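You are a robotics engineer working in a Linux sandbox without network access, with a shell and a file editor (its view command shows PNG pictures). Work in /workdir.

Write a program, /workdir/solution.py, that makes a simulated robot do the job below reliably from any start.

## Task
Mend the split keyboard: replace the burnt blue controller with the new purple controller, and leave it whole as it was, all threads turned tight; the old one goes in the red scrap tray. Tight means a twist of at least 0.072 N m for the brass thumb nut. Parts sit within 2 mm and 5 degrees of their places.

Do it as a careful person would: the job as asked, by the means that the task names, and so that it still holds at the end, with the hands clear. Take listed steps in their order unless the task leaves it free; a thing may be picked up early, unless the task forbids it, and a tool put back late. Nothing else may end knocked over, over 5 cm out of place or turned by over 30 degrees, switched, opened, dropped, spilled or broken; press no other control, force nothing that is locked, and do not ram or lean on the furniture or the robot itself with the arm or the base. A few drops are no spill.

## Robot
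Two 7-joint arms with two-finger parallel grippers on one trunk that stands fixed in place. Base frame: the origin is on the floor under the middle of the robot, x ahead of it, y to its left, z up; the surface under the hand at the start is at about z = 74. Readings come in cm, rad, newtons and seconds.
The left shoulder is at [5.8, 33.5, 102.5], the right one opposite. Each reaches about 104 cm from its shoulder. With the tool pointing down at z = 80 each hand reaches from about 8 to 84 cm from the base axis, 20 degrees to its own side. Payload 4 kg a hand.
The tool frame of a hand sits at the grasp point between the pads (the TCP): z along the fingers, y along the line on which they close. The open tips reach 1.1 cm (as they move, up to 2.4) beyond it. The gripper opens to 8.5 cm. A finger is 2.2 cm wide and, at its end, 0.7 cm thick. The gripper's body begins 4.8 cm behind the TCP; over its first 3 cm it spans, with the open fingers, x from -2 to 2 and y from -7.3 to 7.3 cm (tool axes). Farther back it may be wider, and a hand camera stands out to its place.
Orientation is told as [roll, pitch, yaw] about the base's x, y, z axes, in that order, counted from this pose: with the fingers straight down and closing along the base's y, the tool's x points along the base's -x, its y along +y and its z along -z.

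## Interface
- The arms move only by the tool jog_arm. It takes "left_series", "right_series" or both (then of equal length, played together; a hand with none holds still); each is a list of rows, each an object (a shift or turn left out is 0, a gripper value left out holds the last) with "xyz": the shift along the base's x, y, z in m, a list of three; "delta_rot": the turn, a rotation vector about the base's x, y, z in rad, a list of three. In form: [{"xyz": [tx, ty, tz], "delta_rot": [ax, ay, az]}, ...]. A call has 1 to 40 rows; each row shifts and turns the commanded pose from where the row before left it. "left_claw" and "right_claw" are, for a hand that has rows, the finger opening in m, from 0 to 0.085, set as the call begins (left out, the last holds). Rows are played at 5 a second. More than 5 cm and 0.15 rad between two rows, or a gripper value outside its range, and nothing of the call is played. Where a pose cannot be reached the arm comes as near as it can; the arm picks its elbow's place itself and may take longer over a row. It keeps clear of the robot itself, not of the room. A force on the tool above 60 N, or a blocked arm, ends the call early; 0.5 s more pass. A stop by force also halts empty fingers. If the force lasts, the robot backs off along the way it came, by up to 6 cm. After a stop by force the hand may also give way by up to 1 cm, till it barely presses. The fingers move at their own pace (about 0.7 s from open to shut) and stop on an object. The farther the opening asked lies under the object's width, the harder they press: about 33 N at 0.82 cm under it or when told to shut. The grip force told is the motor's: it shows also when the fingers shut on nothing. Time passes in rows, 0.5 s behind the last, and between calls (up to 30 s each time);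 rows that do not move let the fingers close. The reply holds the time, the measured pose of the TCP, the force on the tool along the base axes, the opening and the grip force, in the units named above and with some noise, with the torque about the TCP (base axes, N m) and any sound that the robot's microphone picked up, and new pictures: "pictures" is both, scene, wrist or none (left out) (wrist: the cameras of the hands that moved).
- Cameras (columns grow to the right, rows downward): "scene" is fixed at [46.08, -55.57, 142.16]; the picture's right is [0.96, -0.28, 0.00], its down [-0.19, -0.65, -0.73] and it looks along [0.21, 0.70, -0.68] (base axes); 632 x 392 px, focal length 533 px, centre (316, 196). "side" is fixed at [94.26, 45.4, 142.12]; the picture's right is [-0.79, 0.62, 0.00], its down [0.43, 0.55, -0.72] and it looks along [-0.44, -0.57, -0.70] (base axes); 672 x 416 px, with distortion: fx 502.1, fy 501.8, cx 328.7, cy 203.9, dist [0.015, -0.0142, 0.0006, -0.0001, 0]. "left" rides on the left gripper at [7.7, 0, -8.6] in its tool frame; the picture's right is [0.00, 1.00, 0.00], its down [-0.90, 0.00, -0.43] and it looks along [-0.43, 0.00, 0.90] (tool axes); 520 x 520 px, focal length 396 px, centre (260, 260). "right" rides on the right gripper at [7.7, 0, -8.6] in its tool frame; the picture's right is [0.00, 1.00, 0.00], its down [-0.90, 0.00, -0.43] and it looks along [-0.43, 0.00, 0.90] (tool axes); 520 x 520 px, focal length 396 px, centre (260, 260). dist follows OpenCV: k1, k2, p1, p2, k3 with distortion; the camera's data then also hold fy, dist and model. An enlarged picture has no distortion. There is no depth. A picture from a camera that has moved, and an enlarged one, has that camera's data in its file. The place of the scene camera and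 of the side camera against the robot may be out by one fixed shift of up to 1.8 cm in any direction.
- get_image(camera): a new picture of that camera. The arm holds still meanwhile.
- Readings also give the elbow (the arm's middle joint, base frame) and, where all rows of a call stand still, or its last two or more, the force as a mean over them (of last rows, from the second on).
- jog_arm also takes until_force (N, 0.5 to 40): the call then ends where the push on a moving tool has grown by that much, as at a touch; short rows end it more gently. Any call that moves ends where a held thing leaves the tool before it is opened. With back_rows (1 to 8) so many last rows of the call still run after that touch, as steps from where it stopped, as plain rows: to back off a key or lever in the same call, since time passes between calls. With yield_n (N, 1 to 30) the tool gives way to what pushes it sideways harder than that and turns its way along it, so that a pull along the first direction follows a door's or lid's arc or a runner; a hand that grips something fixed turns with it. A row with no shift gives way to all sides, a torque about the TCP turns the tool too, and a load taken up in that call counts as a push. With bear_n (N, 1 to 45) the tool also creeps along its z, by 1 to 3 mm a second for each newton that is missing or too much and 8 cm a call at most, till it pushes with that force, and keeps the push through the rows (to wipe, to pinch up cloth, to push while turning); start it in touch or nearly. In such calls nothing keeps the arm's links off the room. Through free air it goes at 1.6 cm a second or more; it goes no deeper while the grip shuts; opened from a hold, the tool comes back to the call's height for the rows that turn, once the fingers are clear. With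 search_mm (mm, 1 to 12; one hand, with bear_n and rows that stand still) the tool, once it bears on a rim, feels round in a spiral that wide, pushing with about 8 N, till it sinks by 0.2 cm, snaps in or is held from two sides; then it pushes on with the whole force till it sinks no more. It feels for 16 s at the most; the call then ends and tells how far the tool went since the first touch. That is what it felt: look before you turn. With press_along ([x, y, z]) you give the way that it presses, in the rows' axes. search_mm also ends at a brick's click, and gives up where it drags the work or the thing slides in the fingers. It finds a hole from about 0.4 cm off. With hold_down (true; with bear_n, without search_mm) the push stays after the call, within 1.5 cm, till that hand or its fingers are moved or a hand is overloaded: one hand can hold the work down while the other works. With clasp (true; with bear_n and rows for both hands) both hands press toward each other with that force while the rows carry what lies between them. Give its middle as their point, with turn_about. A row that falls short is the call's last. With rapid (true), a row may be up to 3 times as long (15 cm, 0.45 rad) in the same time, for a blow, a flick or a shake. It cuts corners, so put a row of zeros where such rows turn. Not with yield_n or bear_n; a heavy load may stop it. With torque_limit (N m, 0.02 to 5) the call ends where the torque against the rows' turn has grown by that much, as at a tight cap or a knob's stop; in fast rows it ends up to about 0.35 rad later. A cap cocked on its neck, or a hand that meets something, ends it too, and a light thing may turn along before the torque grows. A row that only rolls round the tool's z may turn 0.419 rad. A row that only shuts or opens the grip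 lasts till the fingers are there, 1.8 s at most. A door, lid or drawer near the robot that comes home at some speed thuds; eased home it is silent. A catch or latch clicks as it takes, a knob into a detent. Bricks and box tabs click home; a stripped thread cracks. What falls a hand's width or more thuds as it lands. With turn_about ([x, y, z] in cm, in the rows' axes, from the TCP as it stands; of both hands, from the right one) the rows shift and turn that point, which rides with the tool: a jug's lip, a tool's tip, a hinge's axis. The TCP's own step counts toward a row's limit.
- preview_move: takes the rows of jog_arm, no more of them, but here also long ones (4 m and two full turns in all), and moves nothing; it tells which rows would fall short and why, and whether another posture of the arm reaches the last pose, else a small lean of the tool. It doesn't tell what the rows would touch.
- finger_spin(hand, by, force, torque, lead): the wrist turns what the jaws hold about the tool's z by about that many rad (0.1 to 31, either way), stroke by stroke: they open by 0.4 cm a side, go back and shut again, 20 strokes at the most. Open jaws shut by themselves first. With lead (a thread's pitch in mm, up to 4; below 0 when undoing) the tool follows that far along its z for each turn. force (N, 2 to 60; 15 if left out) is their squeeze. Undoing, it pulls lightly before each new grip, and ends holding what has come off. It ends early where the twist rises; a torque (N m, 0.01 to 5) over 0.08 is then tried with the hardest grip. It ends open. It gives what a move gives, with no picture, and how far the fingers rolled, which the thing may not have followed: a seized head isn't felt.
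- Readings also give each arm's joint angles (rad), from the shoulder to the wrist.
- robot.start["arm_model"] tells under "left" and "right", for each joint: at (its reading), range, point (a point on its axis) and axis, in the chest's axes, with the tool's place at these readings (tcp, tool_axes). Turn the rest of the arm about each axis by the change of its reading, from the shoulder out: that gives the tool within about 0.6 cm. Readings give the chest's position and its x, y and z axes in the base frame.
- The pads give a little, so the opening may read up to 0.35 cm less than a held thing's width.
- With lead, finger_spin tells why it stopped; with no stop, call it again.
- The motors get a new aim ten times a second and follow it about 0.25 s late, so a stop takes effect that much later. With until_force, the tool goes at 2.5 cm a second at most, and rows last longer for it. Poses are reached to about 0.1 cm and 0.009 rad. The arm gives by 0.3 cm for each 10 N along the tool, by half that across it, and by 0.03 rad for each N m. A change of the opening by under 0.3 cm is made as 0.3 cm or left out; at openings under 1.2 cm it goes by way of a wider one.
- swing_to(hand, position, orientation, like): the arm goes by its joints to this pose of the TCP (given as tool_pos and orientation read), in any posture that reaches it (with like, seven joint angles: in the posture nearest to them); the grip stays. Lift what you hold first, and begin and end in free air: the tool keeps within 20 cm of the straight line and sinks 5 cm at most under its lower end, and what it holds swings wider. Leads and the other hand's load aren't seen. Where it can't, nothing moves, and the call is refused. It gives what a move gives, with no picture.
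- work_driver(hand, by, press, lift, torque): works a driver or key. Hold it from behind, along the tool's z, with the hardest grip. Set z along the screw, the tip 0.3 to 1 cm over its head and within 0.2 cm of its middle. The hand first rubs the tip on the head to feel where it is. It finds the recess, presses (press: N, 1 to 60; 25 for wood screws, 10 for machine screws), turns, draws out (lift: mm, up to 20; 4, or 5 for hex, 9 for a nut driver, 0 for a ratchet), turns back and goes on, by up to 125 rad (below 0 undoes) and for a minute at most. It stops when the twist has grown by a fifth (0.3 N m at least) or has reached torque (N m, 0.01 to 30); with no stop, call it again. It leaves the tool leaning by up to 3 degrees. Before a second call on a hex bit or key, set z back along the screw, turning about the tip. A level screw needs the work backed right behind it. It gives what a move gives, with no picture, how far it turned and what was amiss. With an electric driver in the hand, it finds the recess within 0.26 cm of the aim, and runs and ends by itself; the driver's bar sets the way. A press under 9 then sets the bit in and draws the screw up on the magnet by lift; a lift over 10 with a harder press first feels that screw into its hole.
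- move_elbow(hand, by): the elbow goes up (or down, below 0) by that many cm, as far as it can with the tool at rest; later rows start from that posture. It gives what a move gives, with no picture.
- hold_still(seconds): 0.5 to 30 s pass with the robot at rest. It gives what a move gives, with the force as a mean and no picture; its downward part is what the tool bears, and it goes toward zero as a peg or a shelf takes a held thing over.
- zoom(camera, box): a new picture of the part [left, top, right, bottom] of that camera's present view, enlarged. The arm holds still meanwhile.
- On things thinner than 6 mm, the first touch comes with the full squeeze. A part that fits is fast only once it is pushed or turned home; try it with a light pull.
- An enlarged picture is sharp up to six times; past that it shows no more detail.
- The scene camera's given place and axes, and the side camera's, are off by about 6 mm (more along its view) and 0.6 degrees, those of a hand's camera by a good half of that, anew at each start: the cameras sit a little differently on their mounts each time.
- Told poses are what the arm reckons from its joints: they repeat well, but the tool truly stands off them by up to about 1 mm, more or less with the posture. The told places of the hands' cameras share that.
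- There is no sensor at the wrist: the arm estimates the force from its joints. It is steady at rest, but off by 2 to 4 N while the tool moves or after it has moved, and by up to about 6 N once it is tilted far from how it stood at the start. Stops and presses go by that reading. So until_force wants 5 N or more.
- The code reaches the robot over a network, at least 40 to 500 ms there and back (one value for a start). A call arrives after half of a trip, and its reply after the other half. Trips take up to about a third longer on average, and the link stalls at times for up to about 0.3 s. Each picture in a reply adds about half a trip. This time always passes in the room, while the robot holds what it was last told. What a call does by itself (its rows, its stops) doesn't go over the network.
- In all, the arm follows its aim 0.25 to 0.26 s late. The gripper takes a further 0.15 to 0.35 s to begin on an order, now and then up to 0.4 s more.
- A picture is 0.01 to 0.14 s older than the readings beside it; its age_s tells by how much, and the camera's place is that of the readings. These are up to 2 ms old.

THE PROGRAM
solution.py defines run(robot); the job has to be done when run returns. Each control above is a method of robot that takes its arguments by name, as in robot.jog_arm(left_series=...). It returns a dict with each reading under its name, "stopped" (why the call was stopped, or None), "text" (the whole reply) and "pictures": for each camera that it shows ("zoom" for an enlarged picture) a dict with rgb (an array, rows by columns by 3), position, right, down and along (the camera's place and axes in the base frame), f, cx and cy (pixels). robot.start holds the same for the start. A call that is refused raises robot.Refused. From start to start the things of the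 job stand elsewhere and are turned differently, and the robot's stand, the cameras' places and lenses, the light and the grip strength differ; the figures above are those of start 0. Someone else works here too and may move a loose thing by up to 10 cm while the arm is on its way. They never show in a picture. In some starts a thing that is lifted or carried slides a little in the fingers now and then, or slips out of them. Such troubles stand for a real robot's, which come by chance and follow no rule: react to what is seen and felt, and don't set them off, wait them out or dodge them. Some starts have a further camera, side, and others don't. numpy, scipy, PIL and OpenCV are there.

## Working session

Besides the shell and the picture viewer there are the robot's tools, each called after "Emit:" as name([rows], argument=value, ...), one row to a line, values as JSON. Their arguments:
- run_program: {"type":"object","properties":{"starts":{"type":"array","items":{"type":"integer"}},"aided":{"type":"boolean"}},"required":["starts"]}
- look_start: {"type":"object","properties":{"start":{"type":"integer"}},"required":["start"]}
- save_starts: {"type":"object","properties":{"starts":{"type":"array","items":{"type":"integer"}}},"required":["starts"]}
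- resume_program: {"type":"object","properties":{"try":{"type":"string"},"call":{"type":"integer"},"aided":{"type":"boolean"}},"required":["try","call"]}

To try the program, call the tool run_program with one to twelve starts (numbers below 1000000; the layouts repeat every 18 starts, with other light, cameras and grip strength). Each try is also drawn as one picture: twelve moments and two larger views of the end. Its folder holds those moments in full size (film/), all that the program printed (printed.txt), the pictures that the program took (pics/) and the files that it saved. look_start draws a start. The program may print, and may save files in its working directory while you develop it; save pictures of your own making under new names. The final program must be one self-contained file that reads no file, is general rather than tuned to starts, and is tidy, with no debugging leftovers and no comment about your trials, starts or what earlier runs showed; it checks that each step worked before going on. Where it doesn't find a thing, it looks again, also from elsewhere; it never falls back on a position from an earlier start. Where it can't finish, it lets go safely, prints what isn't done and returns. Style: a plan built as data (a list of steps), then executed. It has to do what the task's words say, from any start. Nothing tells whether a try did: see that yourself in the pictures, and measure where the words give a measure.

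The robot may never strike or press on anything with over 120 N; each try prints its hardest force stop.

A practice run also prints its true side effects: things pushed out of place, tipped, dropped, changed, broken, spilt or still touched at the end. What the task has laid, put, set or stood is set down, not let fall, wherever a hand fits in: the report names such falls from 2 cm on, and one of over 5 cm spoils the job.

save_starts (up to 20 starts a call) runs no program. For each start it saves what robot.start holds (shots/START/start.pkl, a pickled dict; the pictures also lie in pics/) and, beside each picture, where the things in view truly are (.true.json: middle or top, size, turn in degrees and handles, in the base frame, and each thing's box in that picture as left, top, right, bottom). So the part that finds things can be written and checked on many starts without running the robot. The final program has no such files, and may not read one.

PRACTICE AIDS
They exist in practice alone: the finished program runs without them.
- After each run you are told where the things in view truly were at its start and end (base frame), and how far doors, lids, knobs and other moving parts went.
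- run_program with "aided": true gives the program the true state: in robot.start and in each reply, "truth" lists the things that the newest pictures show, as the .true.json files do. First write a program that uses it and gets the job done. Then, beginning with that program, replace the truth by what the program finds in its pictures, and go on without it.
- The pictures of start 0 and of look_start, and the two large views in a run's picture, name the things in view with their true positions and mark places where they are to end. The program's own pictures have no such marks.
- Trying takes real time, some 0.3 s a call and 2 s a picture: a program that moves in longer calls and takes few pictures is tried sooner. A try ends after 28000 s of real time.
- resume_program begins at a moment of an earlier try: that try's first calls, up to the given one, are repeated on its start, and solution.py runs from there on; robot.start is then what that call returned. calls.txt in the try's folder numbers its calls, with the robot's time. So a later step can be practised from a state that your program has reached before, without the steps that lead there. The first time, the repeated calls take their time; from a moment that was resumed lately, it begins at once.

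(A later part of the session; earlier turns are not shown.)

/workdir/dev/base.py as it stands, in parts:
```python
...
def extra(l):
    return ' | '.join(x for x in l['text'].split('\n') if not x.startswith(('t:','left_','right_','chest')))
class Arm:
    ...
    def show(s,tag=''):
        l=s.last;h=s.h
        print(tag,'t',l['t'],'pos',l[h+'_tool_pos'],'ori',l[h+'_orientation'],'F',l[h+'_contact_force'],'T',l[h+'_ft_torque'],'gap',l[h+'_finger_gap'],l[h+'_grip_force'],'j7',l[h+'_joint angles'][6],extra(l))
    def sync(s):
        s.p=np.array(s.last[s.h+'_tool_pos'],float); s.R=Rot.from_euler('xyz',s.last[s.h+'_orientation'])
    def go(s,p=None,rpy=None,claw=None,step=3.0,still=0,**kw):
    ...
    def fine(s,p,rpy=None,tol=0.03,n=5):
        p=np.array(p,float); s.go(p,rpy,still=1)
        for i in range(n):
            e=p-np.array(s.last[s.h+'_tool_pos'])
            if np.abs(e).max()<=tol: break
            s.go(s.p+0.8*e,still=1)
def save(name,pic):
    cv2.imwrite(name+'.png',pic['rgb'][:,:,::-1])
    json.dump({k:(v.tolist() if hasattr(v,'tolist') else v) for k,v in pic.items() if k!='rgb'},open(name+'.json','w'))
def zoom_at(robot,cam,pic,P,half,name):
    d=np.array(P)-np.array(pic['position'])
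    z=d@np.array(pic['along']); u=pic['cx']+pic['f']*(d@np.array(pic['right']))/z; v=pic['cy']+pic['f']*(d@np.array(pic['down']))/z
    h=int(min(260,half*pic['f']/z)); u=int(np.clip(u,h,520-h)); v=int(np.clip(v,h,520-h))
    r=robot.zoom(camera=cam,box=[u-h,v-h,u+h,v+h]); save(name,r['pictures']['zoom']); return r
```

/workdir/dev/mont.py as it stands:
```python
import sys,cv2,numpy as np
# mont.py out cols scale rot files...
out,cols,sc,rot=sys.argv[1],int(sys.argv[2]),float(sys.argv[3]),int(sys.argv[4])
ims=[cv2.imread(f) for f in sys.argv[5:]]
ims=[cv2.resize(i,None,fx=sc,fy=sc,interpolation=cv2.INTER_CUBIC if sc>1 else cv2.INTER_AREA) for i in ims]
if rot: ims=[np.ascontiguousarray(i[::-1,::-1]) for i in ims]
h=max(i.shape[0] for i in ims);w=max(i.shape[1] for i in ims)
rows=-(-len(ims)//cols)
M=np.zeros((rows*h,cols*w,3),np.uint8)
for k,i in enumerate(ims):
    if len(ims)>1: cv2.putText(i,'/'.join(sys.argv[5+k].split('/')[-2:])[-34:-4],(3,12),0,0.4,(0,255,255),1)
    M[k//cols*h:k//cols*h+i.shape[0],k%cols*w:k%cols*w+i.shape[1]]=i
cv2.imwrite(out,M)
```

Emit:
run_program(starts=[0], aided=true)

```text
start 0: the program ran to its end; ended at 218 s after 21 calls; force stops 0; side effects: sk nut is still touched; picture: runs/005_start0/film.png
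truly, at the start (base frame, cm): green acrylic guard middle [65.2, -5.2, 77.6], turned -90.0 degrees; new purple controller middle [64.1, -19.3, 75.0], turned -95.0 degrees; red display module middle [65.4, -5.2, 76.8], turned -90.0 degrees; brass thumb nut middle [68.4, -6.5, 78.3], turned -90.0 degrees; brass thumb nut middle [62.0, -3.9, 78.3], turned -90.0 degrees; burnt blue controller middle [66.0, -5.2, 75.9], turned -90.0 degrees; scrap top [60.5, 18.2, 74.4], turned -58.0 degrees; beige spares tray middle [67.1, -25.6, 74.6], turned -95.0 degrees; red scrap tray middle [60.5, 18.2, 75.1], turned -58.0 degrees; split keyboard half middle [64.0, 0.0, 76.3], turned -90.0 degrees
truly, at the end (base frame, cm): green acrylic guard middle [65.2, -5.2, 77.6], turned -90.0 degrees; new purple controller middle [64.1, -19.3, 75.0], turned -95.0 degrees; red display module middle [65.4, -5.2, 76.8], turned -90.0 degrees; brass thumb nut middle [68.4, -6.5, 78.3], turned -90.0 degrees; brass thumb nut middle [62.0, -3.9, 81.3], turned -63.0 degrees; burnt blue controller middle [66.0, -5.2, 75.9], turned -90.0 degrees; scrap top [60.5, 18.2, 74.4], turned -58.0 degrees; split keyboard half middle [64.0, 0.0, 76.3], turned -90.0 degrees; red scrap tray middle [60.5, 18.2, 75.1], turned -58.0 degrees; beige spares tray middle [67.1, -25.6, 74.6], turned -95.0 degrees; split keyboard leaflet middle [94.4, -4.1, 87.3], turned -92.0 degrees; yellow duster middle [64.3, 50.6, 76.7], its own corners [[66.1, 46.4, 74.5], [75.8, 50.3, 74.5], [68.3, 44.2, 74.5], [53.0, 51.2, 74.1]], 25% lying open; blue cloth basket middle [68.0, 51.0, 75.7], turned -90.0 degrees
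74.0, 77.5]}], 'pictures': {}}
spin t 216.3 pos [62.03, -3.96, 81.59] ori [0.009, -0.006, 0.508] F [-1.1, 0.6, -0.5] T [0.1, 0.06, 0.05] gap 1.6 32.7 j7 2.819 fingers rolled: -12.566 | strokes: 5 | stopped: it has come off its thread and is still held
{'stopped': 'it has come off its thread and is still held', 't': 216.3, 'fingers rolled': -12.566, 'strokes': 5, 'truth': [{'name': 'green acrylic guard', 'centre': [65.2, -5.2, 77.6], 'size': [3.8, 7.8, 0.3], 'yaw': -90.0, 'tilt': 0, 'foot_top_z': [77.5, 77.8]}, {'name': 'new purple controller', 'centre': [64.1, -19.3, 75.0], 'size': [1.8, 3.3, 1.1], 'yaw': -95.0, 'tilt': 0, 'foot_top_z': [74.4, 75.5]}, {'name': 'red display module', 'centre': [65.4, -5.2, 76.8], 'size': [1.4, 3.8, 1.0], 'yaw': -90.0, 'tilt': 0, 'foot_top_z': [76.3, 77.3]}, {'name': 'brass thumb nut', 'centre': [68.4, -6.5, 78.3], 'size': [1.6, 1.6, 1.1], 'yaw': -90.0, 'tilt': 0, 'foot_top_z': [77.8, 78.9]}, {'name': 'brass thumb nut', 'centre': [62.0, -3.9, 79.3], 'size': [1.6, 1.6, 1.1], 'yaw': -63.0, 'tilt': 0, 'foot_top_z': [78.7, 79.8]}, {'name': 'burnt blue controller', 'centre': [66.0, -5.2, 75.9], 'size': [1.8, 3.3, 1.1], 'yaw': -90.0, 'tilt': 0, 'foot_top_z': [75.3, 76.4]}, {'name': 'scrap', 'top': [60.5, 18.2, 74.4], 'size': [10.4, 8.4], 'yaw': -58.0}, {'name': 'split keyboard half', 'centre': [64.0, 0.0, 76.3], 'size': [15.2, 11.2, 4.7], 'yaw': -90.0, 'tilt': 0, 'foot_top_z': [74.0, 78.7]}, {'name': 'red scrap tray', 'centre': [60.5, 18.2, 75.1], 'size': [11.0, 9.0, 2.2], 'yaw': -58.0, 'tilt': 0, 'foot_top_z': [74.0, 76.2]}, {'name': 'beige spares tray', 'centre': [67.1, -25.6, 74.6], 'size': [21.0, 17.0, 1.2], 'yaw': -95.0, 'tilt': 0, 'foot_top_z': [74.0, 75.2]}, {'name': 'split keyboard leaflet', 'centre': [94.4, -4.1, 87.3], 'size': [42.0, 19.3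, 26.5], 'yaw': -92.0, 'tilt': 0, 'foot_top_z': [74.0, 100.5]}, {'name': 'yellow duster', 'centre': [64.3, 50.6, 76.7], 'corners': [[51.7, 53.1, 75.9], [53.2, 50.1, 79.2], [73.2, 46.2, 75.5], [75.8, 50.3, 74.5]], 'top_z': 80.4, 'own_corners': [[66.1, 46.4, 74.5], [75.8, 50.3, 74.5], [68.3, 44.2, 74.5], [53.0, 51.2, 74.1]], 'lies_open': 0.25}, {'name': 'blue cloth basket', 'centre': [68.0, 51.0, 75.7], 'size': [17.0, 23.0, 3.5], 'yaw': -90.0, 'tilt': 0, 'foot_top_z': [74.0, 77.5]}], 'pictures': {}}
lift t 217.6 pos [61.96, -4.03, 83.57] ori [0.009, -0.006, 0.509] F [-0.8, 1.4, -1.2] T [-0.05, 0.03, 0.0] gap 1.6 32.5 j7 2.827 right joints allow a turn about the tool's z of: [6.283, -0.349]
```

```bash
cd /workdir/runs/005_start0; grep -v "^{" printed.txt; python3 - <<'E'
import ast
for l in open('printed.txt'):
    if l.startswith('{'):
        d=ast.literal_eval(l); print([ (t['centre'],t['yaw']) for t in d['truth'] if 'nut' in t['name']])
E
python3 ../../dev/mont.py /tmp/m.png 3 0.7 1 n?.png
```

```text
at nut t 11.4 pos [61.98, -3.89, 80.45] ori [-0.002, -0.002, -0.002] F [0.3, -0.7, 0.1] T [0.19, -0.03, 0.11] gap 3.0 0.1 j7 2.306 right joints allow a turn about the tool's z of: [6.109, -0.873]
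spin t 80.6 pos [62.0, -3.9, 80.7] ori [-0.007, -0.004, 0.524] F [-0.2, 0.5, 0.0] T [0.08, 0.04, 0.2] gap 2.48 0.1 j7 2.813 fingers rolled: -13.09 | strokes: 5
spin t 149.3 pos [61.95, -3.92, 80.93] ori [0.0, -0.009, 0.518] F [-0.1, 0.5, -0.2] T [0.0, -0.06, 0.0] gap 2.48 0.0 j7 2.815 fingers rolled: -12.566 | strokes: 5
spin t 216.3 pos [62.03, -3.96, 81.59] ori [0.009, -0.006, 0.508] F [-1.1, 0.6, -0.5] T [0.1, 0.06, 0.05] gap 1.6 32.7 j7 2.819 fingers rolled: -12.566 | strokes: 5 | stopped: it has come off its thread and is still held
lift t 217.6 pos [61.96, -4.03, 83.57] ori [0.009, -0.006, 0.509] F [-0.8, 1.4, -1.2] T [-0.05, 0.03, 0.0] gap 1.6 32.5 j7 2.827 right joints allow a turn about the tool's z of: [6.283, -0.349]
[([68.4, -6.5, 78.3], -90.0), ([62.0, -3.9, 78.5], -60.0)]
[([68.4, -6.5, 78.3], -90.0), ([62.0, -3.9, 78.6], -61.0)]
[([68.4, -6.5, 78.3], -90.0), ([62.0, -3.9, 79.3], -63.0)]
```

View /tmp/m.png

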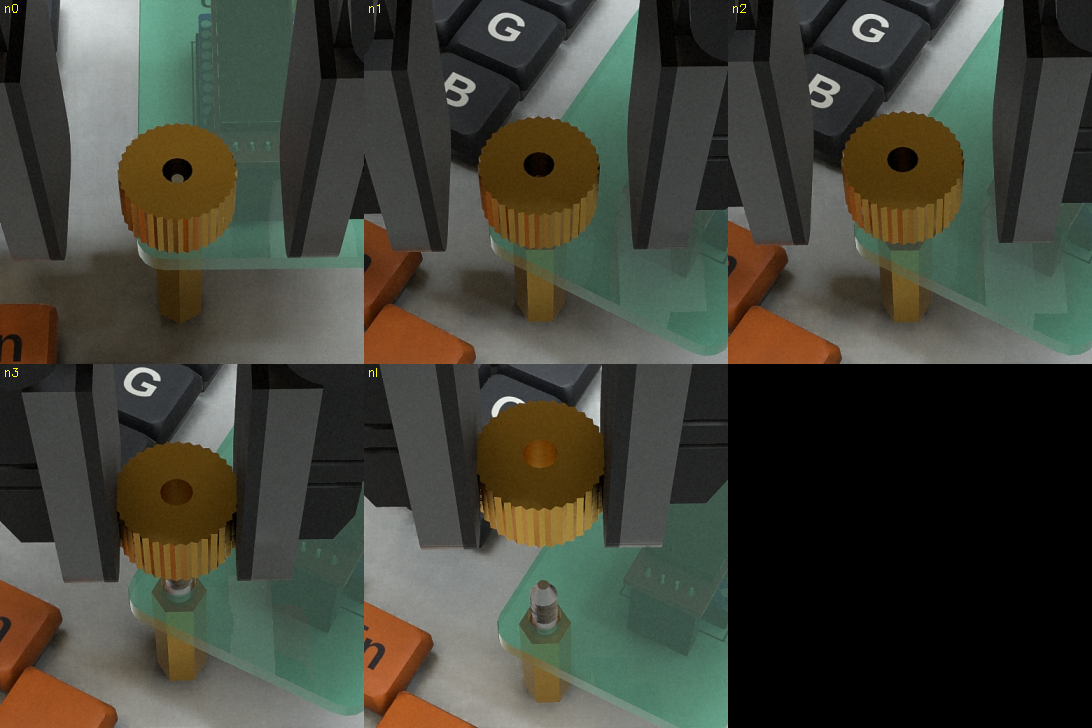

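```bash
cd /workdir; tail -3 runs/005_start0/calls.txt; cat dev/base.py > solution.py; cat >> solution.py <<'E'
def tp(x,y,z=0):
    c,s=np.cos(-0.087),np.sin(-0.087)
    return np.array([67.1+c*x-s*y,-25.6+s*x+c*y,z])
def snap(robot,a,P,half,name):
    r=robot.get_image(camera=a.h); save(name+'_w',r['pictures'][a.h]); r=zoom_at(robot,a.h,r['pictures'][a.h],P,half,name)
    print(name,[(t['name'][:9],t['centre'],t['yaw'],t['tilt']) for t in r.get('truth',[]) if t['name'][:5] in ('brass','green','red d','burnt','new p') or 'half' in t['name']])
def run(robot):
    kb=np.array([64.,0,0])
    a=Arm(robot,'right')
    for k,(x,y) in enumerate([(4.5,6),(4.5,1.5)]):
        if k:
            n=kb+[4.4,-6.5,0]
            a.go(n+[0,0,84],[0,0,0],claw=3)
            a.fine(n+[0,0,80.35]); a.show('at nut')
            for i in range(5):
                a.last=robot.finger_spin(hand='right',by=-20,lead=-0.5); a.show('spin')
                if a.last['right_grip_force']>5: break
            a.sync(); a.go(a.p+[0,0,2])
        a.go(tp(x,y,84),[0,0,0]); a.go(tp(x,y,78))
        a.go(tp(x,y,76),step=0.1,until_force=5); a.show('down')
        a.go(claw=3,still=4); a.go(tp(x,y,84))
        snap(robot,a,tp(x,y,75),2,f'nut{k}')
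    g=kb+[1.2,-5.2,0]
    a.go(g+[0,0,85],claw=5.2); snap(robot,a,g+[0,0,77.6],5,'g0')
    a.fine(g+[0,0,79.5]); a.show('at guard')
    a.go(claw=3.3,still=4); a.show('grip'); snap(robot,a,g+[0,0,77.6],5,'g1')
    a.go(a.p+[0,0,2],step=0.25); a.show('lift'); snap(robot,a,g+[0,0,79.6],5,'g2')
    a.go(a.p+[0,0,3]); a.go(tp(2.45,-6.16,84),[0,0,-0.087]); snap(robot,a,tp(2.45,-6.16,75),5,'g3')
    a.go(tp(2.45,-6.16,78.5)); a.go(tp(2.45,-6.16,76),step=0.1,until_force=5); a.show('down')
    a.go(claw=5.2,still=4); a.go(a.p+[0,0,7]); snap(robot,a,tp(2.45,-6.16,75),5,'g4')
    d=kb+[1.4,-5.2,76.8]
    a.go(d+[0,0,8],[0,0,0],claw=8.5); snap(robot,a,d,2.8,'d0')
    a.go(d+[4,0,6],[0,0.35,0]); snap(robot,a,d,2.8,'d1')
    a.go(d+[0,0,8],[0,0,-1.57]); snap(robot,a,d,2.8,'d2')
    a.go(d+[0,3,5],[0,-0.55,-1.57]); a.show(); snap(robot,a,d,2.8,'d3')
    a.go(d+[0,0,8],[0,0,0]); a.show()
E
```

```text
19 216.7 s zoom
20 217.6 s jog_arm
21 217.8 s zoom
```

Emit:
resume_program(try="005_start0", call=21, aided=true)

```text
start 0: the program ran to its end; ended at 514 s after 64 calls; force stops 0; side effects: none; picture: runs/006_start0/film.png
truly, at the start (base frame, cm): green acrylic guard middle [65.2, -5.2, 77.6], turned -90.0 degrees; new purple controller middle [64.1, -19.3, 75.0], turned -95.0 degrees; red display module middle [65.4, -5.2, 76.8], turned -90.0 degrees; brass thumb nut middle [68.4, -6.5, 78.3], turned -90.0 degrees; brass thumb nut middle [62.0, -3.9, 78.3], turned -90.0 degrees; burnt blue controller middle [66.0, -5.2, 75.9], turned -90.0 degrees; scrap top [60.5, 18.2, 74.4], turned -58.0 degrees; beige spares tray middle [67.1, -25.6, 74.6], turned -95.0 degrees; red scrap tray middle [60.5, 18.2, 75.1], turned -58.0 degrees; split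 keyboard half middle [64.0, 0.0, 76.3], turned -90.0 degrees
truly, at the end (base frame, cm): green acrylic guard middle [69.0, -31.9, 75.3], turned -95.0 degrees; new purple controller middle [64.2, -19.3, 75.0], turned -95.0 degrees; red display module middle [65.4, -5.3, 76.8], turned -90.0 degrees; brass thumb nut middle [71.7, -24.5, 74.9], turned 77.0 degrees; brass thumb nut middle [72.1, -20.0, 74.9], turned -92.0 degrees; burnt blue controller middle [66.0, -5.3, 75.9], turned -90.0 degrees; scrap top [60.5, 18.2, 74.4], turned -58.0 degrees; split keyboard half middle [64.0, 0.0, 76.3], turned -90.0 degrees; beige spares tray middle [67.1, -25.6, 74.6], turned -95.0 degrees; red scrap tray middle [60.5, 18.2, 75.1], turned -58.0 degrees; split keyboard leaflet middle [94.4, -4.1, 87.3], turned -92.0 degrees; yellow duster middle [64.3, 50.6, 76.7], its own corners [[66.1, 46.4, 74.5], [75.8, 50.3, 74.5], [68.3, 44.2, 74.5], [53.0, 51.2, 74.1]], 25% lying open; blue cloth basket middle [68.0, 51.0, 75.7], turned -90.0 degrees
, 0)]
down t 495.7 pos [68.99, -31.96, 77.23] ori [0.001, -0.002, -0.087] F [-0.2, -0.3, 0.8] T [0.25, 0.11, 0.07] gap 3.8 18.6 j7 2.759 right joints allow a turn about the tool's z of: [6.283, -0.524] | stopped in row 17 (right hand): the force on the tool changed by as much as was asked; the commanded pose now lies on the row's line, as far along as the tool got
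g4 [('green acr', [69.0, -31.9, 75.3], -95.0, 0), ('new purpl', [64.2, -19.3, 75.0], -95.0, 0), ('red displ', [65.4, -5.3, 76.8], -90.0, 0), ('brass thu', [71.7, -24.5, 74.9], 77.0, 0), ('brass thu', [72.1, -20.0, 74.9], -92.0, 0), ('burnt blu', [66.0, -5.3, 75.9], -90.0, 0), ('split key', [64.0, 0.0, 76.3], -90.0, 0)]
d0 [('green acr', [69.0, -31.9, 75.3], -95.0, 0), ('new purpl', [64.2, -19.3, 75.0], -95.0, 0), ('red displ', [65.4, -5.3, 76.8], -90.0, 0), ('brass thu', [71.7, -24.5, 74.9], 77.0, 0), ('brass thu', [72.1, -20.0, 74.9], -92.0, 0), ('burnt blu', [66.0, -5.3, 75.9], -90.0, 0), ('split key', [64.0, 0.0, 76.3], -90.0, 0)]
d1 [('green acr', [69.0, -31.9, 75.3], -95.0, 0), ('new purpl', [64.2, -19.3, 75.0], -95.0, 0), ('red displ', [65.4, -5.3, 76.8], -90.0, 0), ('brass thu', [71.7, -24.5, 74.9], 77.0, 0), ('brass thu', [72.1, -20.0, 74.9], -92.0, 0), ('burnt blu', [66.0, -5.3, 75.9], -90.0, 0), ('split key', [64.0, 0.0, 76.3], -90.0, 0)]
d2 [('green acr', [69.0, -31.9, 75.3], -95.0, 0), ('new purpl', [64.2, -19.3, 75.0], -95.0, 0), ('red displ', [65.4, -5.3, 76.8], -90.0, 0), ('brass thu', [71.7, -24.5, 74.9], 77.0, 0), ('brass thu', [72.1, -20.0, 74.9], -92.0, 0), ('burnt blu', [66.0, -5.3, 75.9], -90.0, 0), ('split key', [64.0, 0.0, 76.3], -90.0, 0)]
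 t 510.1 pos [63.38, -3.21, 83.8] ori [0.002, -0.522, -1.573] F [1.1, -0.7, -0.1] T [0.4, 0.23, -0.25] gap 8.52 0.1 j7 1.011 right hand out of reach, approached as far as the arm can: row 3 (row 3: joint 4 at its end (1 is at the shoulder); short by 0.4 cm and 0.052 rad) | right joints allow a turn about the tool's z of: [4.014, -1.92]
d3 [('green acr', [69.0, -31.9, 75.3], -95.0, 0), ('new purpl', [64.2, -19.3, 75.0], -95.0, 0), ('red displ', [65.4, -5.3, 76.8], -90.0, 0), ('brass thu', [71.7, -24.5, 74.9], 77.0, 0), ('brass thu', [72.1, -20.0, 74.9], -92.0, 0), ('burnt blu', [66.0, -5.3, 75.9], -90.0, 0), ('split key', [64.0, 0.0, 76.3], -90.0, 0)]
 t 513.8 pos [63.33, -6.27, 86.77] ori [0.007, 0.019, 0.002] F [-1.0, 0.6, -1.3] T [-0.09, 0.03, 0.07] gap 8.52 0.0 j7 2.482 right joints allow a turn about the tool's z of: [6.109, -0.698]
```

```bash
cd /workdir/runs/006_start0; grep -v "\[('" printed.txt | sed 's/right joints allow.*//' | cut -c1-210; python3 ../../dev/mont.py /tmp/m.png 4 0.9 1 g[0-4].png nut1.png g4_w.png d0_w.png d[0-3].png
```

```text
down t 224.4 pos [72.11, -19.96, 77.25] ori [0.0, -0.002, 0.002] F [0.2, -0.8, 0.7] T [0.24, 0.13, -0.04] gap 1.6 33.5 j7 2.697 
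at nut t 237.8 pos [68.41, -6.48, 80.37] ori [0.002, -0.002, 0.002] F [-0.8, -0.3, 0.4] T [0.16, -0.19, 0.14] gap 3.0 0.1 j7 2.517 
spin t 306.6 pos [68.45, -6.55, 80.57] ori [-0.003, 0.0, 0.169] F [-0.7, 0.1, 0.8] T [0.16, -0.13, 0.09] gap 2.48 0.2 j7 2.702 fingers rolled: -12.741 | strokes: 5
spin t 374.6 pos [68.36, -6.59, 80.77] ori [0.0, -0.009, 0.173] F [-0.9, -0.4, -0.1] T [0.14, -0.11, 0.0] gap 2.48 0.0 j7 2.7 fingers rolled: -12.566 | strokes: 5
spin t 442.8 pos [68.38, -6.59, 80.86] ori [0.012, -0.007, 0.169] F [0.2, 0.1, -0.5] T [0.15, 0.1, 0.08] gap 2.48 0.0 j7 2.705 fingers rolled: -12.566 | strokes: 5
spin t 461.6 pos [68.45, -6.58, 81.37] ori [0.014, -0.009, 0.169] F [-0.7, 0.1, 0.1] T [0.21, -0.1, 0.09] gap 1.56 32.8 j7 2.709 fingers rolled: -3.142 | strokes: 2 | stopped: it has come off its thread and is 
down t 469.2 pos [71.75, -24.56, 77.03] ori [-0.002, 0.003, 0.002] F [0.4, 0.4, -0.7] T [0.1, 0.17, 0.08] gap 1.56 33.4 j7 2.784 
at guard t 481.8 pos [65.17, -5.25, 79.45] ori [-0.002, 0.003, 0.002] F [-1.2, 0.8, -1.5] T [0.1, -0.05, 0.06] gap 5.28 0.1 j7 2.473 
grip t 483.8 pos [65.17, -5.24, 79.47] ori [-0.002, 0.003, 0.002] F [-1.1, 0.7, -1.5] T [0.11, -0.04, 0.07] gap 3.8 18.8 j7 2.473 
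lift t 486.4 pos [65.19, -5.21, 81.48] ori [-0.002, 0.002, 0.002] F [-0.8, -0.6, -1.0] T [0.14, 0.0, 0.07] gap 3.8 18.8 j7 2.478 
down t 495.7 pos [68.99, -31.96, 77.23] ori [0.001, -0.002, -0.087] F [-0.2, -0.3, 0.8] T [0.25, 0.11, 0.07] gap 3.8 18.6 j7 2.759 
 t 510.1 pos [63.38, -3.21, 83.8] ori [0.002, -0.522, -1.573] F [1.1, -0.7, -0.1] T [0.4, 0.23, -0.25] gap 8.52 0.1 j7 1.011 right hand out of reach, approached as far as the arm can: row 3 (row 3: joint 4 at i
 t 513.8 pos [63.33, -6.27, 86.77] ori [0.007, 0.019, 0.002] F [-1.0, 0.6, -1.3] T [-0.09, 0.03, 0.07] gap 8.52 0.0 j7 2.482 
```

View /tmp/m.png

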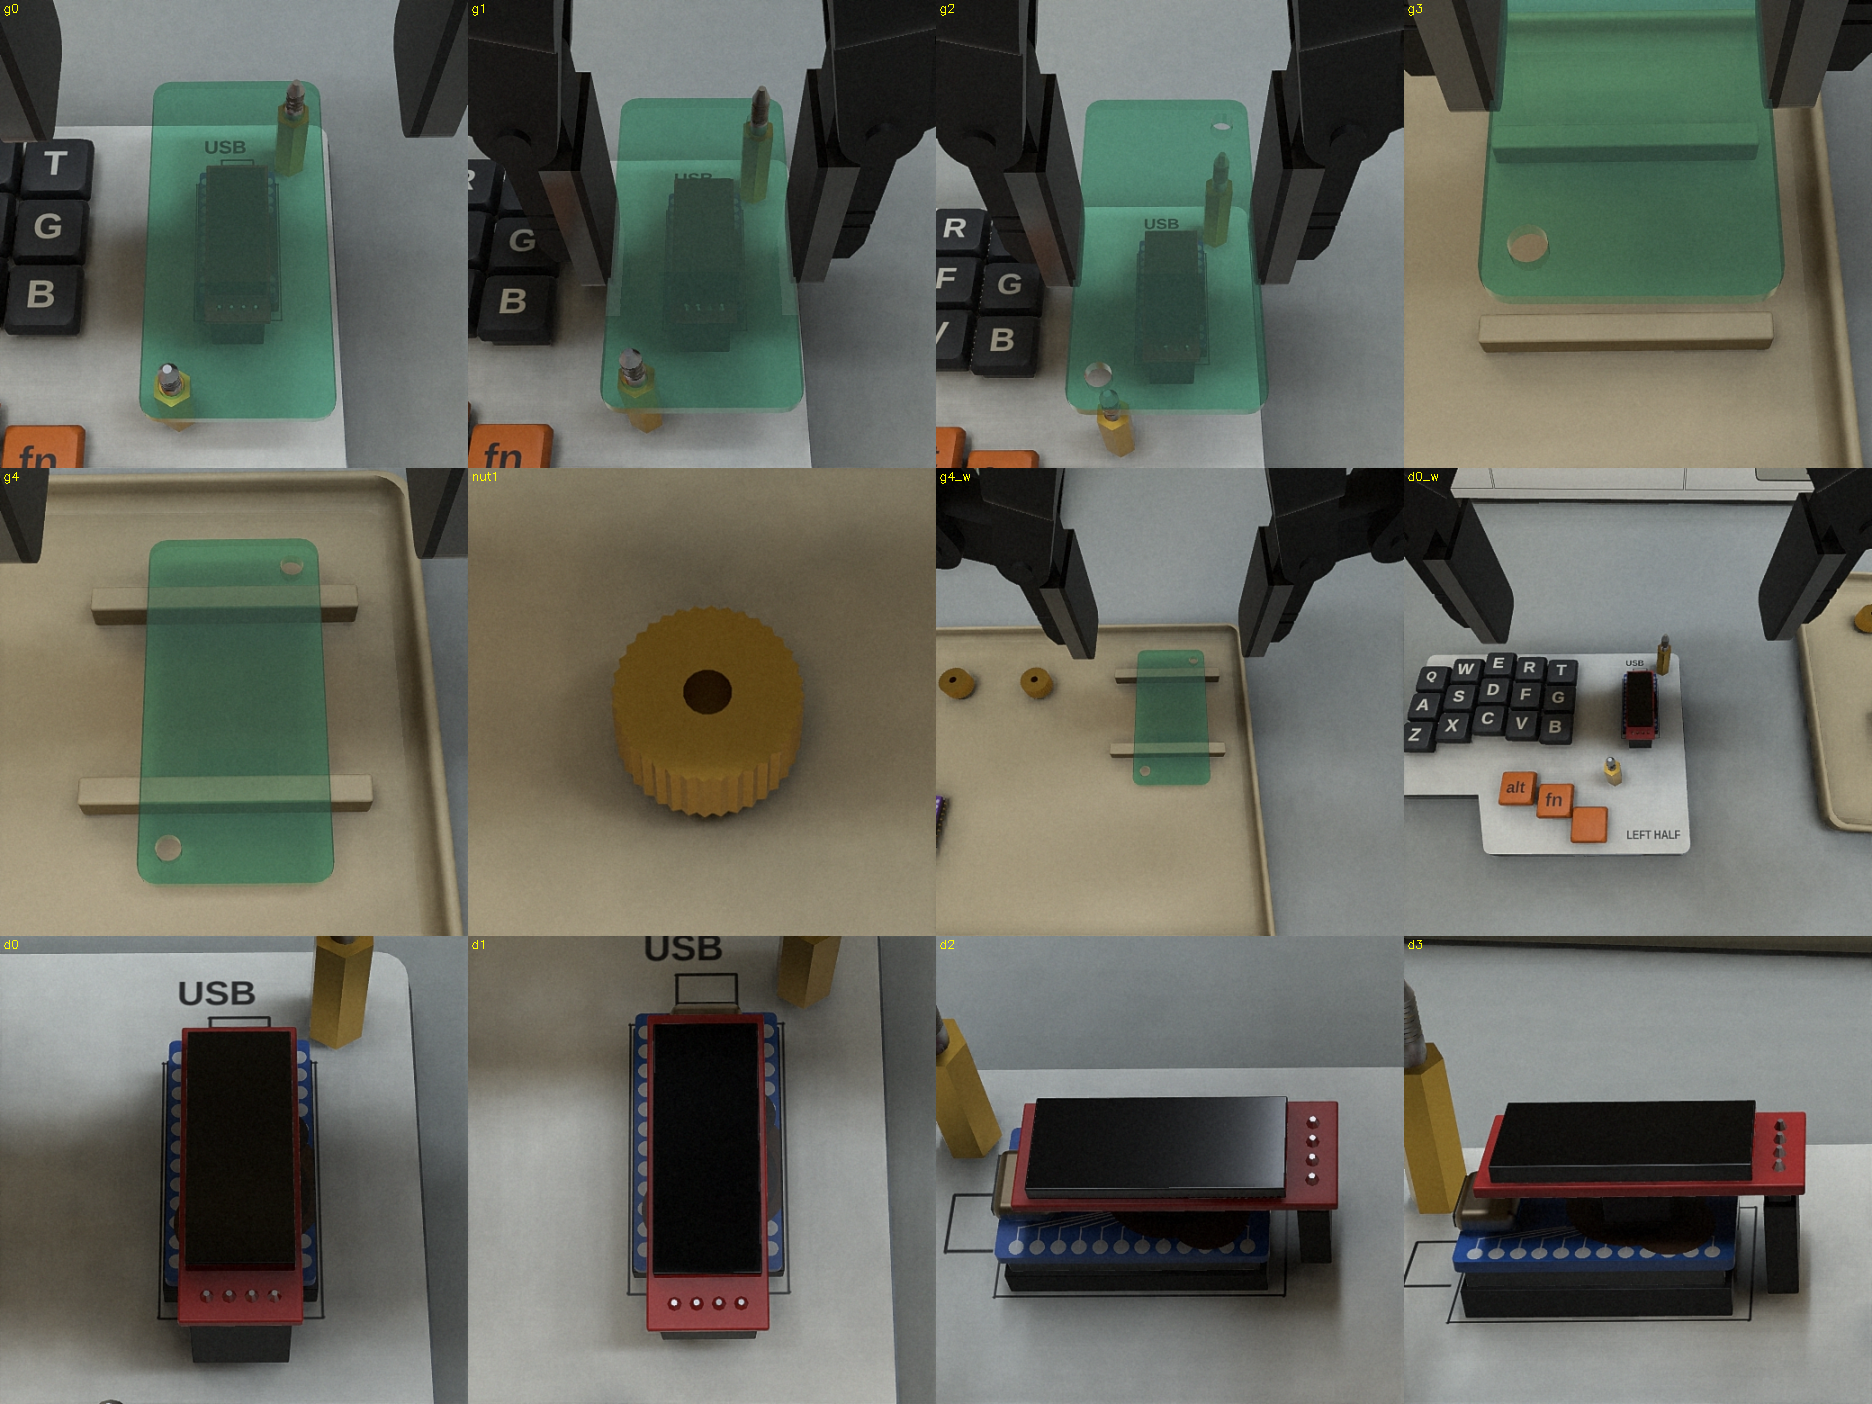

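```bash
cd /workdir; python3 - <<'E'
s=open('dev/base.py').read()
s=s.replace("""if not x.startswith(('t:','left_','right_','chest')))""","""if not x.startswith(('t:','left_','right_','chest','right joints allow','left joints allow')))[:150]""")
s=s.replace("def save(","""    def roll(s,ang,dz=0,claw=None,wait=0,**kw):
        n=int(np.ceil(abs(ang)/0.41))
        rows=[{'xyz':[0,0,0]}]*wait+[{'xyz':[0,0,dz/n/100],'delta_rot':[0,0,ang/n]}]*n
        a={s.h+'_series':rows}
        if claw is not None: a[s.h+'_claw']=claw/100
        s.last=s.r.jog_arm(**a,**kw); s.p=s.p+[0,0,dz]; s.R=Rot.from_rotvec([0,0,ang])*s.R
        if s.last['stopped']: s.sync()
def save(""")
s+='''
def tr(r): return [(t['name'][:7],t['centre'],t['yaw'],t['tilt']) for t in r.get('truth',[]) if t['name'][:5] in ('brass','green','red d','burnt','new p') or 'half' in t['name']]
def snap(robot,a,P,half,name,wide=True):
    r=robot.get_image(camera=a.h); save(name+'_w',r['pictures'][a.h]); r=zoom_at(robot,a.h,r['pictures'][a.h],P,half,name)
    json.dump({k:r[k] for k in (a.h+'_tool_pos',a.h+'_orientation',a.h+'_finger_gap')},open(name+'_pose.json','w'))
    print('  #',name,tr(r)); return r
def tp(x,y,z=0):
    c,s=np.cos(-0.087),np.sin(-0.087)
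    return np.array([67.1+c*x-s*y,-25.6+s*x+c*y,z])
'''
open('dev/base.py','w').write(s)
E
cat dev/base.py > solution.py; cat >> solution.py <<'E'
def run(robot):
    kb=np.array([64.,0,0])
    a=Arm(robot,'right'); b=Arm(robot,'left')
    b.go([40,40,105])
    for k,(n,(x,y)) in enumerate([(kb+[-2,-3.9,0],(4.5,6)),(kb+[4.4,-6.5,0],(4.5,1.5))]):
        a.go(n+[0,0,84],[0,0,0],claw=2.6)
        a.fine(n+[0,0,80.35]); a.show('at nut')
        for i in range(7):
            a.roll(-5.0,claw=2.4,wait=3); a.show('back')
            try: a.roll(5.0,dz=0.056,claw=1.15,wait=4)
            except robot.Refused as e: print(e); a.roll(5.0,claw=1.15,wait=4); a.go(a.p+[0,0,0.056])
            a.show('fwd')
        snap(robot,a,n+[0,0,78.5],2.5,f'n{k}')
        for i in range(4):
            a.last=robot.finger_spin(hand='right',by=-20,lead=-0.7); a.show('spin')
            if a.last['right_grip_force']>5: break
        a.sync(); a.go(a.p+[0,0,2])
        a.go(tp(x,y,84),[0,0,0]); a.go(tp(x,y,77.8))
        a.go(tp(x,y,76),step=0.1,until_force=5); a.show('down')
        a.go(claw=3,still=4); a.go(tp(x,y,84))
    g=kb+[1.2,-5.2,0]
    a.go(g+[0,0,85],claw=5.2)
    a.fine(g+[0,0,79.5]); a.show('at guard')
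    a.go(claw=3.3,still=4)
    a.go(a.p+[0,0,2],step=0.25); 
    a.go(a.p+[0,0,3]); a.go(tp(2.45,-6.16,84),[0,0,-0.087])
    a.go(tp(2.45,-6.16,77.8)); a.go(tp(2.45,-6.16,76),step=0.1,until_force=5); a.show('down')
    a.go(claw=5.2,still=4); a.go(a.p+[0,0,7])
    d=kb+[0.5,-5.25,0]
    a.go(d+[0,0,84],[0,0,0],claw=2.6); snap(robot,a,d+[1,0,76.8],2.8,'d0')
    a.fine(d+[0,0,79.0]); a.show('at disp')
    a.go(claw=0.6,still=4); a.show('grip'); snap(robot,a,d+[1,0,76.8],2.8,'d1')
    for i in range(4):
        a.go(a.p+[0,0,0.25],step=0.1,still=2); a.show('pull')
    snap(robot,a,d+[1,0,77.5],2.8,'d2')
    a.go(a.p+[0,0,4]); snap(robot,a,a.p+[1,0,-2.2],2.4,'d3')
E
```

```text
(no output)
```

Emit:
run_program(starts=[0], aided=true)

```text
start 0: the program crashed; ended at 98 s after 24 calls; force stops 0; side effects: sk nut is still touched; picture: runs/007_start0/film.png
truly, at the start (base frame, cm): green acrylic guard middle [65.2, -5.2, 77.6], turned -90.0 degrees; new purple controller middle [64.1, -19.3, 75.0], turned -95.0 degrees; red display module middle [65.4, -5.2, 76.8], turned -90.0 degrees; brass thumb nut middle [68.4, -6.5, 78.3], turned -90.0 degrees; brass thumb nut middle [62.0, -3.9, 78.3], turned -90.0 degrees; burnt blue controller middle [66.0, -5.2, 75.9], turned -90.0 degrees; scrap top [60.5, 18.2, 74.4], turned -58.0 degrees; beige spares tray middle [67.1, -25.6, 74.6], turned -95.0 degrees; red scrap tray middle [60.5, 18.2, 75.1], turned -58.0 degrees; split keyboard half middle [64.0, 0.0, 76.3], turned -90.0 degrees
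truly, at the end (base frame, cm): green acrylic guard middle [65.2, -5.2, 77.6], turned -90.0 degrees; new purple controller middle [64.1, -19.3, 75.0], turned -95.0 degrees; red display module middle [65.4, -5.2, 76.8], turned -90.0 degrees; brass thumb nut middle [68.4, -6.5, 78.3], turned -90.0 degrees; brass thumb nut middle [62.0, -3.9, 78.7], turned 106.0 degrees; burnt blue controller middle [66.0, -5.2, 75.9], turned -90.0 degrees; scrap top [60.5, 18.2, 74.4], turned -58.0 degrees; split keyboard half middle [64.0, 0.0, 76.3], turned -90.0 degrees; red scrap tray middle [60.5, 18.2, 75.1], turned -58.0 degrees; beige spares tray middle [67.1, -25.6, 74.6], turned -95.0 degrees; split keyboard leaflet middle [94.4, -4.1, 87.3], turned -92.0 degrees; yellow duster middle [64.3, 50.6, 76.7], its own corners [[66.1, 46.4, 74.5], [75.8, 50.3, 74.5], [68.3, 44.2, 74.5], [53.0, 51.2, 74.1]], 25% lying open; blue cloth basket middle [68.0, 51.0, 75.7], turned -90.0 degrees
nut t 13.0 pos [61.96, -3.84, 80.33] ori [-0.002, -0.002, -0.002] F [0.4, 0.2, 0.1] T [0.04, -0.04, 0.07] gap 2.6 0.0 j7 2.306 
back t 18.6 pos [61.99, -3.87, 80.35] ori [-0.002, 0.003, 1.276] F [0.2, -0.1, 0.5] T [0.06, 0.14, 0.04] gap 2.32 0.1 j7 -1.88 
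fwd t 24.7 pos [61.99, -3.9, 80.4] ori [-0.004, -0.004, 0.0] F [-0.8, -0.7, -0.9] T [-0.03, -0.15, 0.09] gap 1.56 19.1 j7 2.178 
back t 30.6 pos [61.99, -3.88, 80.42] ori [-0.002, -0.003, 1.279] F [-0.5, 0.6, -0.5] T [0.06, -0.09, 0.2] gap 2.4 0.0 j7 -1.815 
fwd t 36.8 pos [61.99, -3.91, 80.37] ori [-0.004, 0.0, 0.0] F [-1.2, -1.0, 1.3] T [0.17, -0.02, 0.04] gap 1.6 19.3 j7 2.213 
back t 42.9 pos [61.97, -3.91, 80.37] ori [-0.002, -0.002, 1.281] F [0.0, 0.4, 0.2] T [-0.04, 0.06, 0.11] gap 2.4 0.1 j7 -1.888 
fwd t 49.3 pos [61.99, -3.92, 80.36] ori [-0.002, 0.004, 0.0] F [0.1, 0.0, 0.9] T [0.1, -0.06, 0.0] gap 1.52 19.0 j7 2.194 
back t 55.3 pos [61.99, -3.84, 80.28] ori [-0.002, 0.0, 1.283] F [-0.1, 0.7, -0.3] T [-0.19, 0.12, 0.04] gap 2.48 0.0 j7 -1.869 
fwd t 61.4 pos [62.03, -3.93, 80.34] ori [-0.002, 0.002, 0.0] F [-0.6, 0.4, 1.0] T [-0.04, -0.08, 0.06] gap 1.6 18.8 j7 2.187 
back t 67.3 pos [62.02, -3.84, 80.35] ori [-0.003, -0.002, 1.276] F [-0.6, 1.1, 0.4] T [-0.11, 0.07, 0.01] gap 2.4 0.1 j7 -1.822 
fwd t 73.6 pos [62.01, -3.91, 80.34] ori [-0.002, 0.0, -0.003] F [-1.0, -0.9, -0.5] T [0.14, -0.2, 0.02] gap 1.52 19.0 j7 2.213 
back t 79.6 pos [62.01, -3.86, 80.43] ori [-0.004, 0.0, 1.274] F [0.7, 0.1, 1.7] T [0.03, 0.05, 0.05] gap 2.48 0.1 j7 -1.888 
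fwd t 85.9 pos [62.01, -3.92, 80.39] ori [-0.002, 0.0, -0.002] F [-1.4, -0.9, -1.1] T [0.12, -0.06, 0.07] gap 1.6 19.2 j7 2.145 
back t 91.8 pos [62.08, -3.87, 80.4] ori [-0.004, 0.003, 1.274] F [-1.2, -0.1, -0.4] T [0.19, -0.19, -0.08] gap 2.4 0.0 j7 -1.915 
fwd t 97.9 pos [62.0, -3.91, 80.39] ori [-0.002, 0.002, 0.0] F [0.5, -0.3, -0.6] T [0.14, 0.06, 0.13] gap 1.52 18.6 j7 2.157 
Traceback (most recent call last):
  File "solution.py", line 68, in run
    snap(robot,a,n+[0,0,78.5],2.5,f'n{k}')
    ~~~~^^^^^^^^^^^^^^^^^^^^^^^^^^^^^^^^^^
  File "solution.py", line 51, in snap
    json.dump({k:r[k] for k in (a.h+'_tool_pos',a.h+'_orientation',a.h+'_finger_gap')},open(name+'_pose.json','w'))
                 ~^^^
KeyError: 'right_tool_pos'
```

```bash
cd /workdir/runs/007_start0; cut -c1-330 printed.txt;  python3 ../../dev/mont.py /tmp/m.png 3 0.8 1 n[01].png d[0-3].png
```

```text
at nut t 13.0 pos [61.96, -3.84, 80.33] ori [-0.002, -0.002, -0.002] F [0.4, 0.2, 0.1] T [0.04, -0.04, 0.07] gap 2.6 0.0 j7 2.306 
back t 18.6 pos [61.99, -3.87, 80.35] ori [-0.002, 0.003, 1.276] F [0.2, -0.1, 0.5] T [0.06, 0.14, 0.04] gap 2.32 0.1 j7 -1.88 
fwd t 24.7 pos [61.99, -3.9, 80.4] ori [-0.004, -0.004, 0.0] F [-0.8, -0.7, -0.9] T [-0.03, -0.15, 0.09] gap 1.56 19.1 j7 2.178 
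back t 30.6 pos [61.99, -3.88, 80.42] ori [-0.002, -0.003, 1.279] F [-0.5, 0.6, -0.5] T [0.06, -0.09, 0.2] gap 2.4 0.0 j7 -1.815 
fwd t 36.8 pos [61.99, -3.91, 80.37] ori [-0.004, 0.0, 0.0] F [-1.2, -1.0, 1.3] T [0.17, -0.02, 0.04] gap 1.6 19.3 j7 2.213 
back t 42.9 pos [61.97, -3.91, 80.37] ori [-0.002, -0.002, 1.281] F [0.0, 0.4, 0.2] T [-0.04, 0.06, 0.11] gap 2.4 0.1 j7 -1.888 
fwd t 49.3 pos [61.99, -3.92, 80.36] ori [-0.002, 0.004, 0.0] F [0.1, 0.0, 0.9] T [0.1, -0.06, 0.0] gap 1.52 19.0 j7 2.194 
back t 55.3 pos [61.99, -3.84, 80.28] ori [-0.002, 0.0, 1.283] F [-0.1, 0.7, -0.3] T [-0.19, 0.12, 0.04] gap 2.48 0.0 j7 -1.869 
fwd t 61.4 pos [62.03, -3.93, 80.34] ori [-0.002, 0.002, 0.0] F [-0.6, 0.4, 1.0] T [-0.04, -0.08, 0.06] gap 1.6 18.8 j7 2.187 
back t 67.3 pos [62.02, -3.84, 80.35] ori [-0.003, -0.002, 1.276] F [-0.6, 1.1, 0.4] T [-0.11, 0.07, 0.01] gap 2.4 0.1 j7 -1.822 
fwd t 73.6 pos [62.01, -3.91, 80.34] ori [-0.002, 0.0, -0.003] F [-1.0, -0.9, -0.5] T [0.14, -0.2, 0.02] gap 1.52 19.0 j7 2.213 
back t 79.6 pos [62.01, -3.86, 80.43] ori [-0.004, 0.0, 1.274] F [0.7, 0.1, 1.7] T [0.03, 0.05, 0.05] gap 2.48 0.1 j7 -1.888 
fwd t 85.9 pos [62.01, -3.92, 80.39] ori [-0.002, 0.0, -0.002] F [-1.4, -0.9, -1.1] T [0.12, -0.06, 0.07] gap 1.6 19.2 j7 2.145 
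back t 91.8 pos [62.08, -3.87, 80.4] ori [-0.004, 0.003, 1.274] F [-1.2, -0.1, -0.4] T [0.19, -0.19, -0.08] gap 2.4 0.0 j7 -1.915 
fwd t 97.9 pos [62.0, -3.91, 80.39] ori [-0.002, 0.002, 0.0] F [0.5, -0.3, -0.6] T [0.14, 0.06, 0.13] gap 1.52 18.6 j7 2.157 
Traceback (most recent call last):
  File "solution.py", line 68, in run
    snap(robot,a,n+[0,0,78.5],2.5,f'n{k}')
    ~~~~^^^^^^^^^^^^^^^^^^^^^^^^^^^^^^^^^^
  File "solution.py", line 51, in snap
    json.dump({k:r[k] for k in (a.h+'_tool_pos',a.h+'_orientation',a.h+'_finger_gap')},open(name+'_pose.json','w'))
                 ~^^^
KeyError: 'right_tool_pos'[ WARN:0@0.022] global loadsave.cpp:275 findDecoder imread_('d[0-3].png'): can't open/read file: check file path/integrity
Traceback (most recent call last):
  File "/workdir/runs/007_start0/../../dev/mont.py", line 5, in <module>
    ims=[cv2.resize(i,None,fx=sc,fy=sc,interpolation=cv2.INTER_CUBIC if sc>1 else cv2.INTER_AREA) for i in ims]
         ~~~~~~~~~~^^^^^^^^^^^^^^^^^^^^^^^^^^^^^^^^^^^^^^^^^^^^^^^^^^^^^^^^^^^^^^^^^^^^^^^^^^^^^^
cv2.error: OpenCV(4.12.0) /io/opencv/modules/imgproc/src/resize.cpp:4208: error: (-215:Assertion failed) !ssize.empty() in function 'resize'
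```

```bash
cd /workdir; tail -4 runs/007_start0/calls.txt; python3 - <<'E'
s=open('dev/base.py').read()
s=s.replace("""json.dump({k:r[k] for k in (a.h+'_tool_pos',a.h+'_orientation',a.h+'_finger_gap')}""","""json.dump({k:a.last[k] for k in (a.h+'_tool_pos',a.h+'_orientation',a.h+'_finger_gap')}""")
open('dev/base.py','w').write(s)
s=open('solution.py').read()
s=s[s.index('def run(robot)'):]
s=s.replace("    b.go([40,40,105])\n","")
s=s.replace("""        a.go(n+[0,0,84],[0,0,0],claw=2.6)
        a.fine(n+[0,0,80.35]); a.show('at nut')
        for i in range(7):
            a.roll(-5.0,claw=2.4,wait=3); a.show('back')
            try: a.roll(5.0,dz=0.056,claw=1.15,wait=4)
            except robot.Refused as e: print(e); a.roll(5.0,claw=1.15,wait=4); a.go(a.p+[0,0,0.056])
            a.show('fwd')
""","""        if k:
          a.go(n+[0,0,84],[0,0,0],claw=2.6)
          a.fine(n+[0,0,80.35]); a.show('at nut')
          for i in range(7):
            a.roll(-5.0,claw=2.4,wait=2,rapid=True); a.show('back')
            a.go(a.p+[0,0,0.056],claw=1.15,still=2)
            a.roll(5.0,rapid=i>2)
            a.show('fwd')
""")
open('solution.py','w').write(open('dev/base.py').read()+s)
E
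```

```text
21 91.8 s jog_arm
22 97.9 s jog_arm
23 98.0 s get_image
24 98.2 s zoom
```

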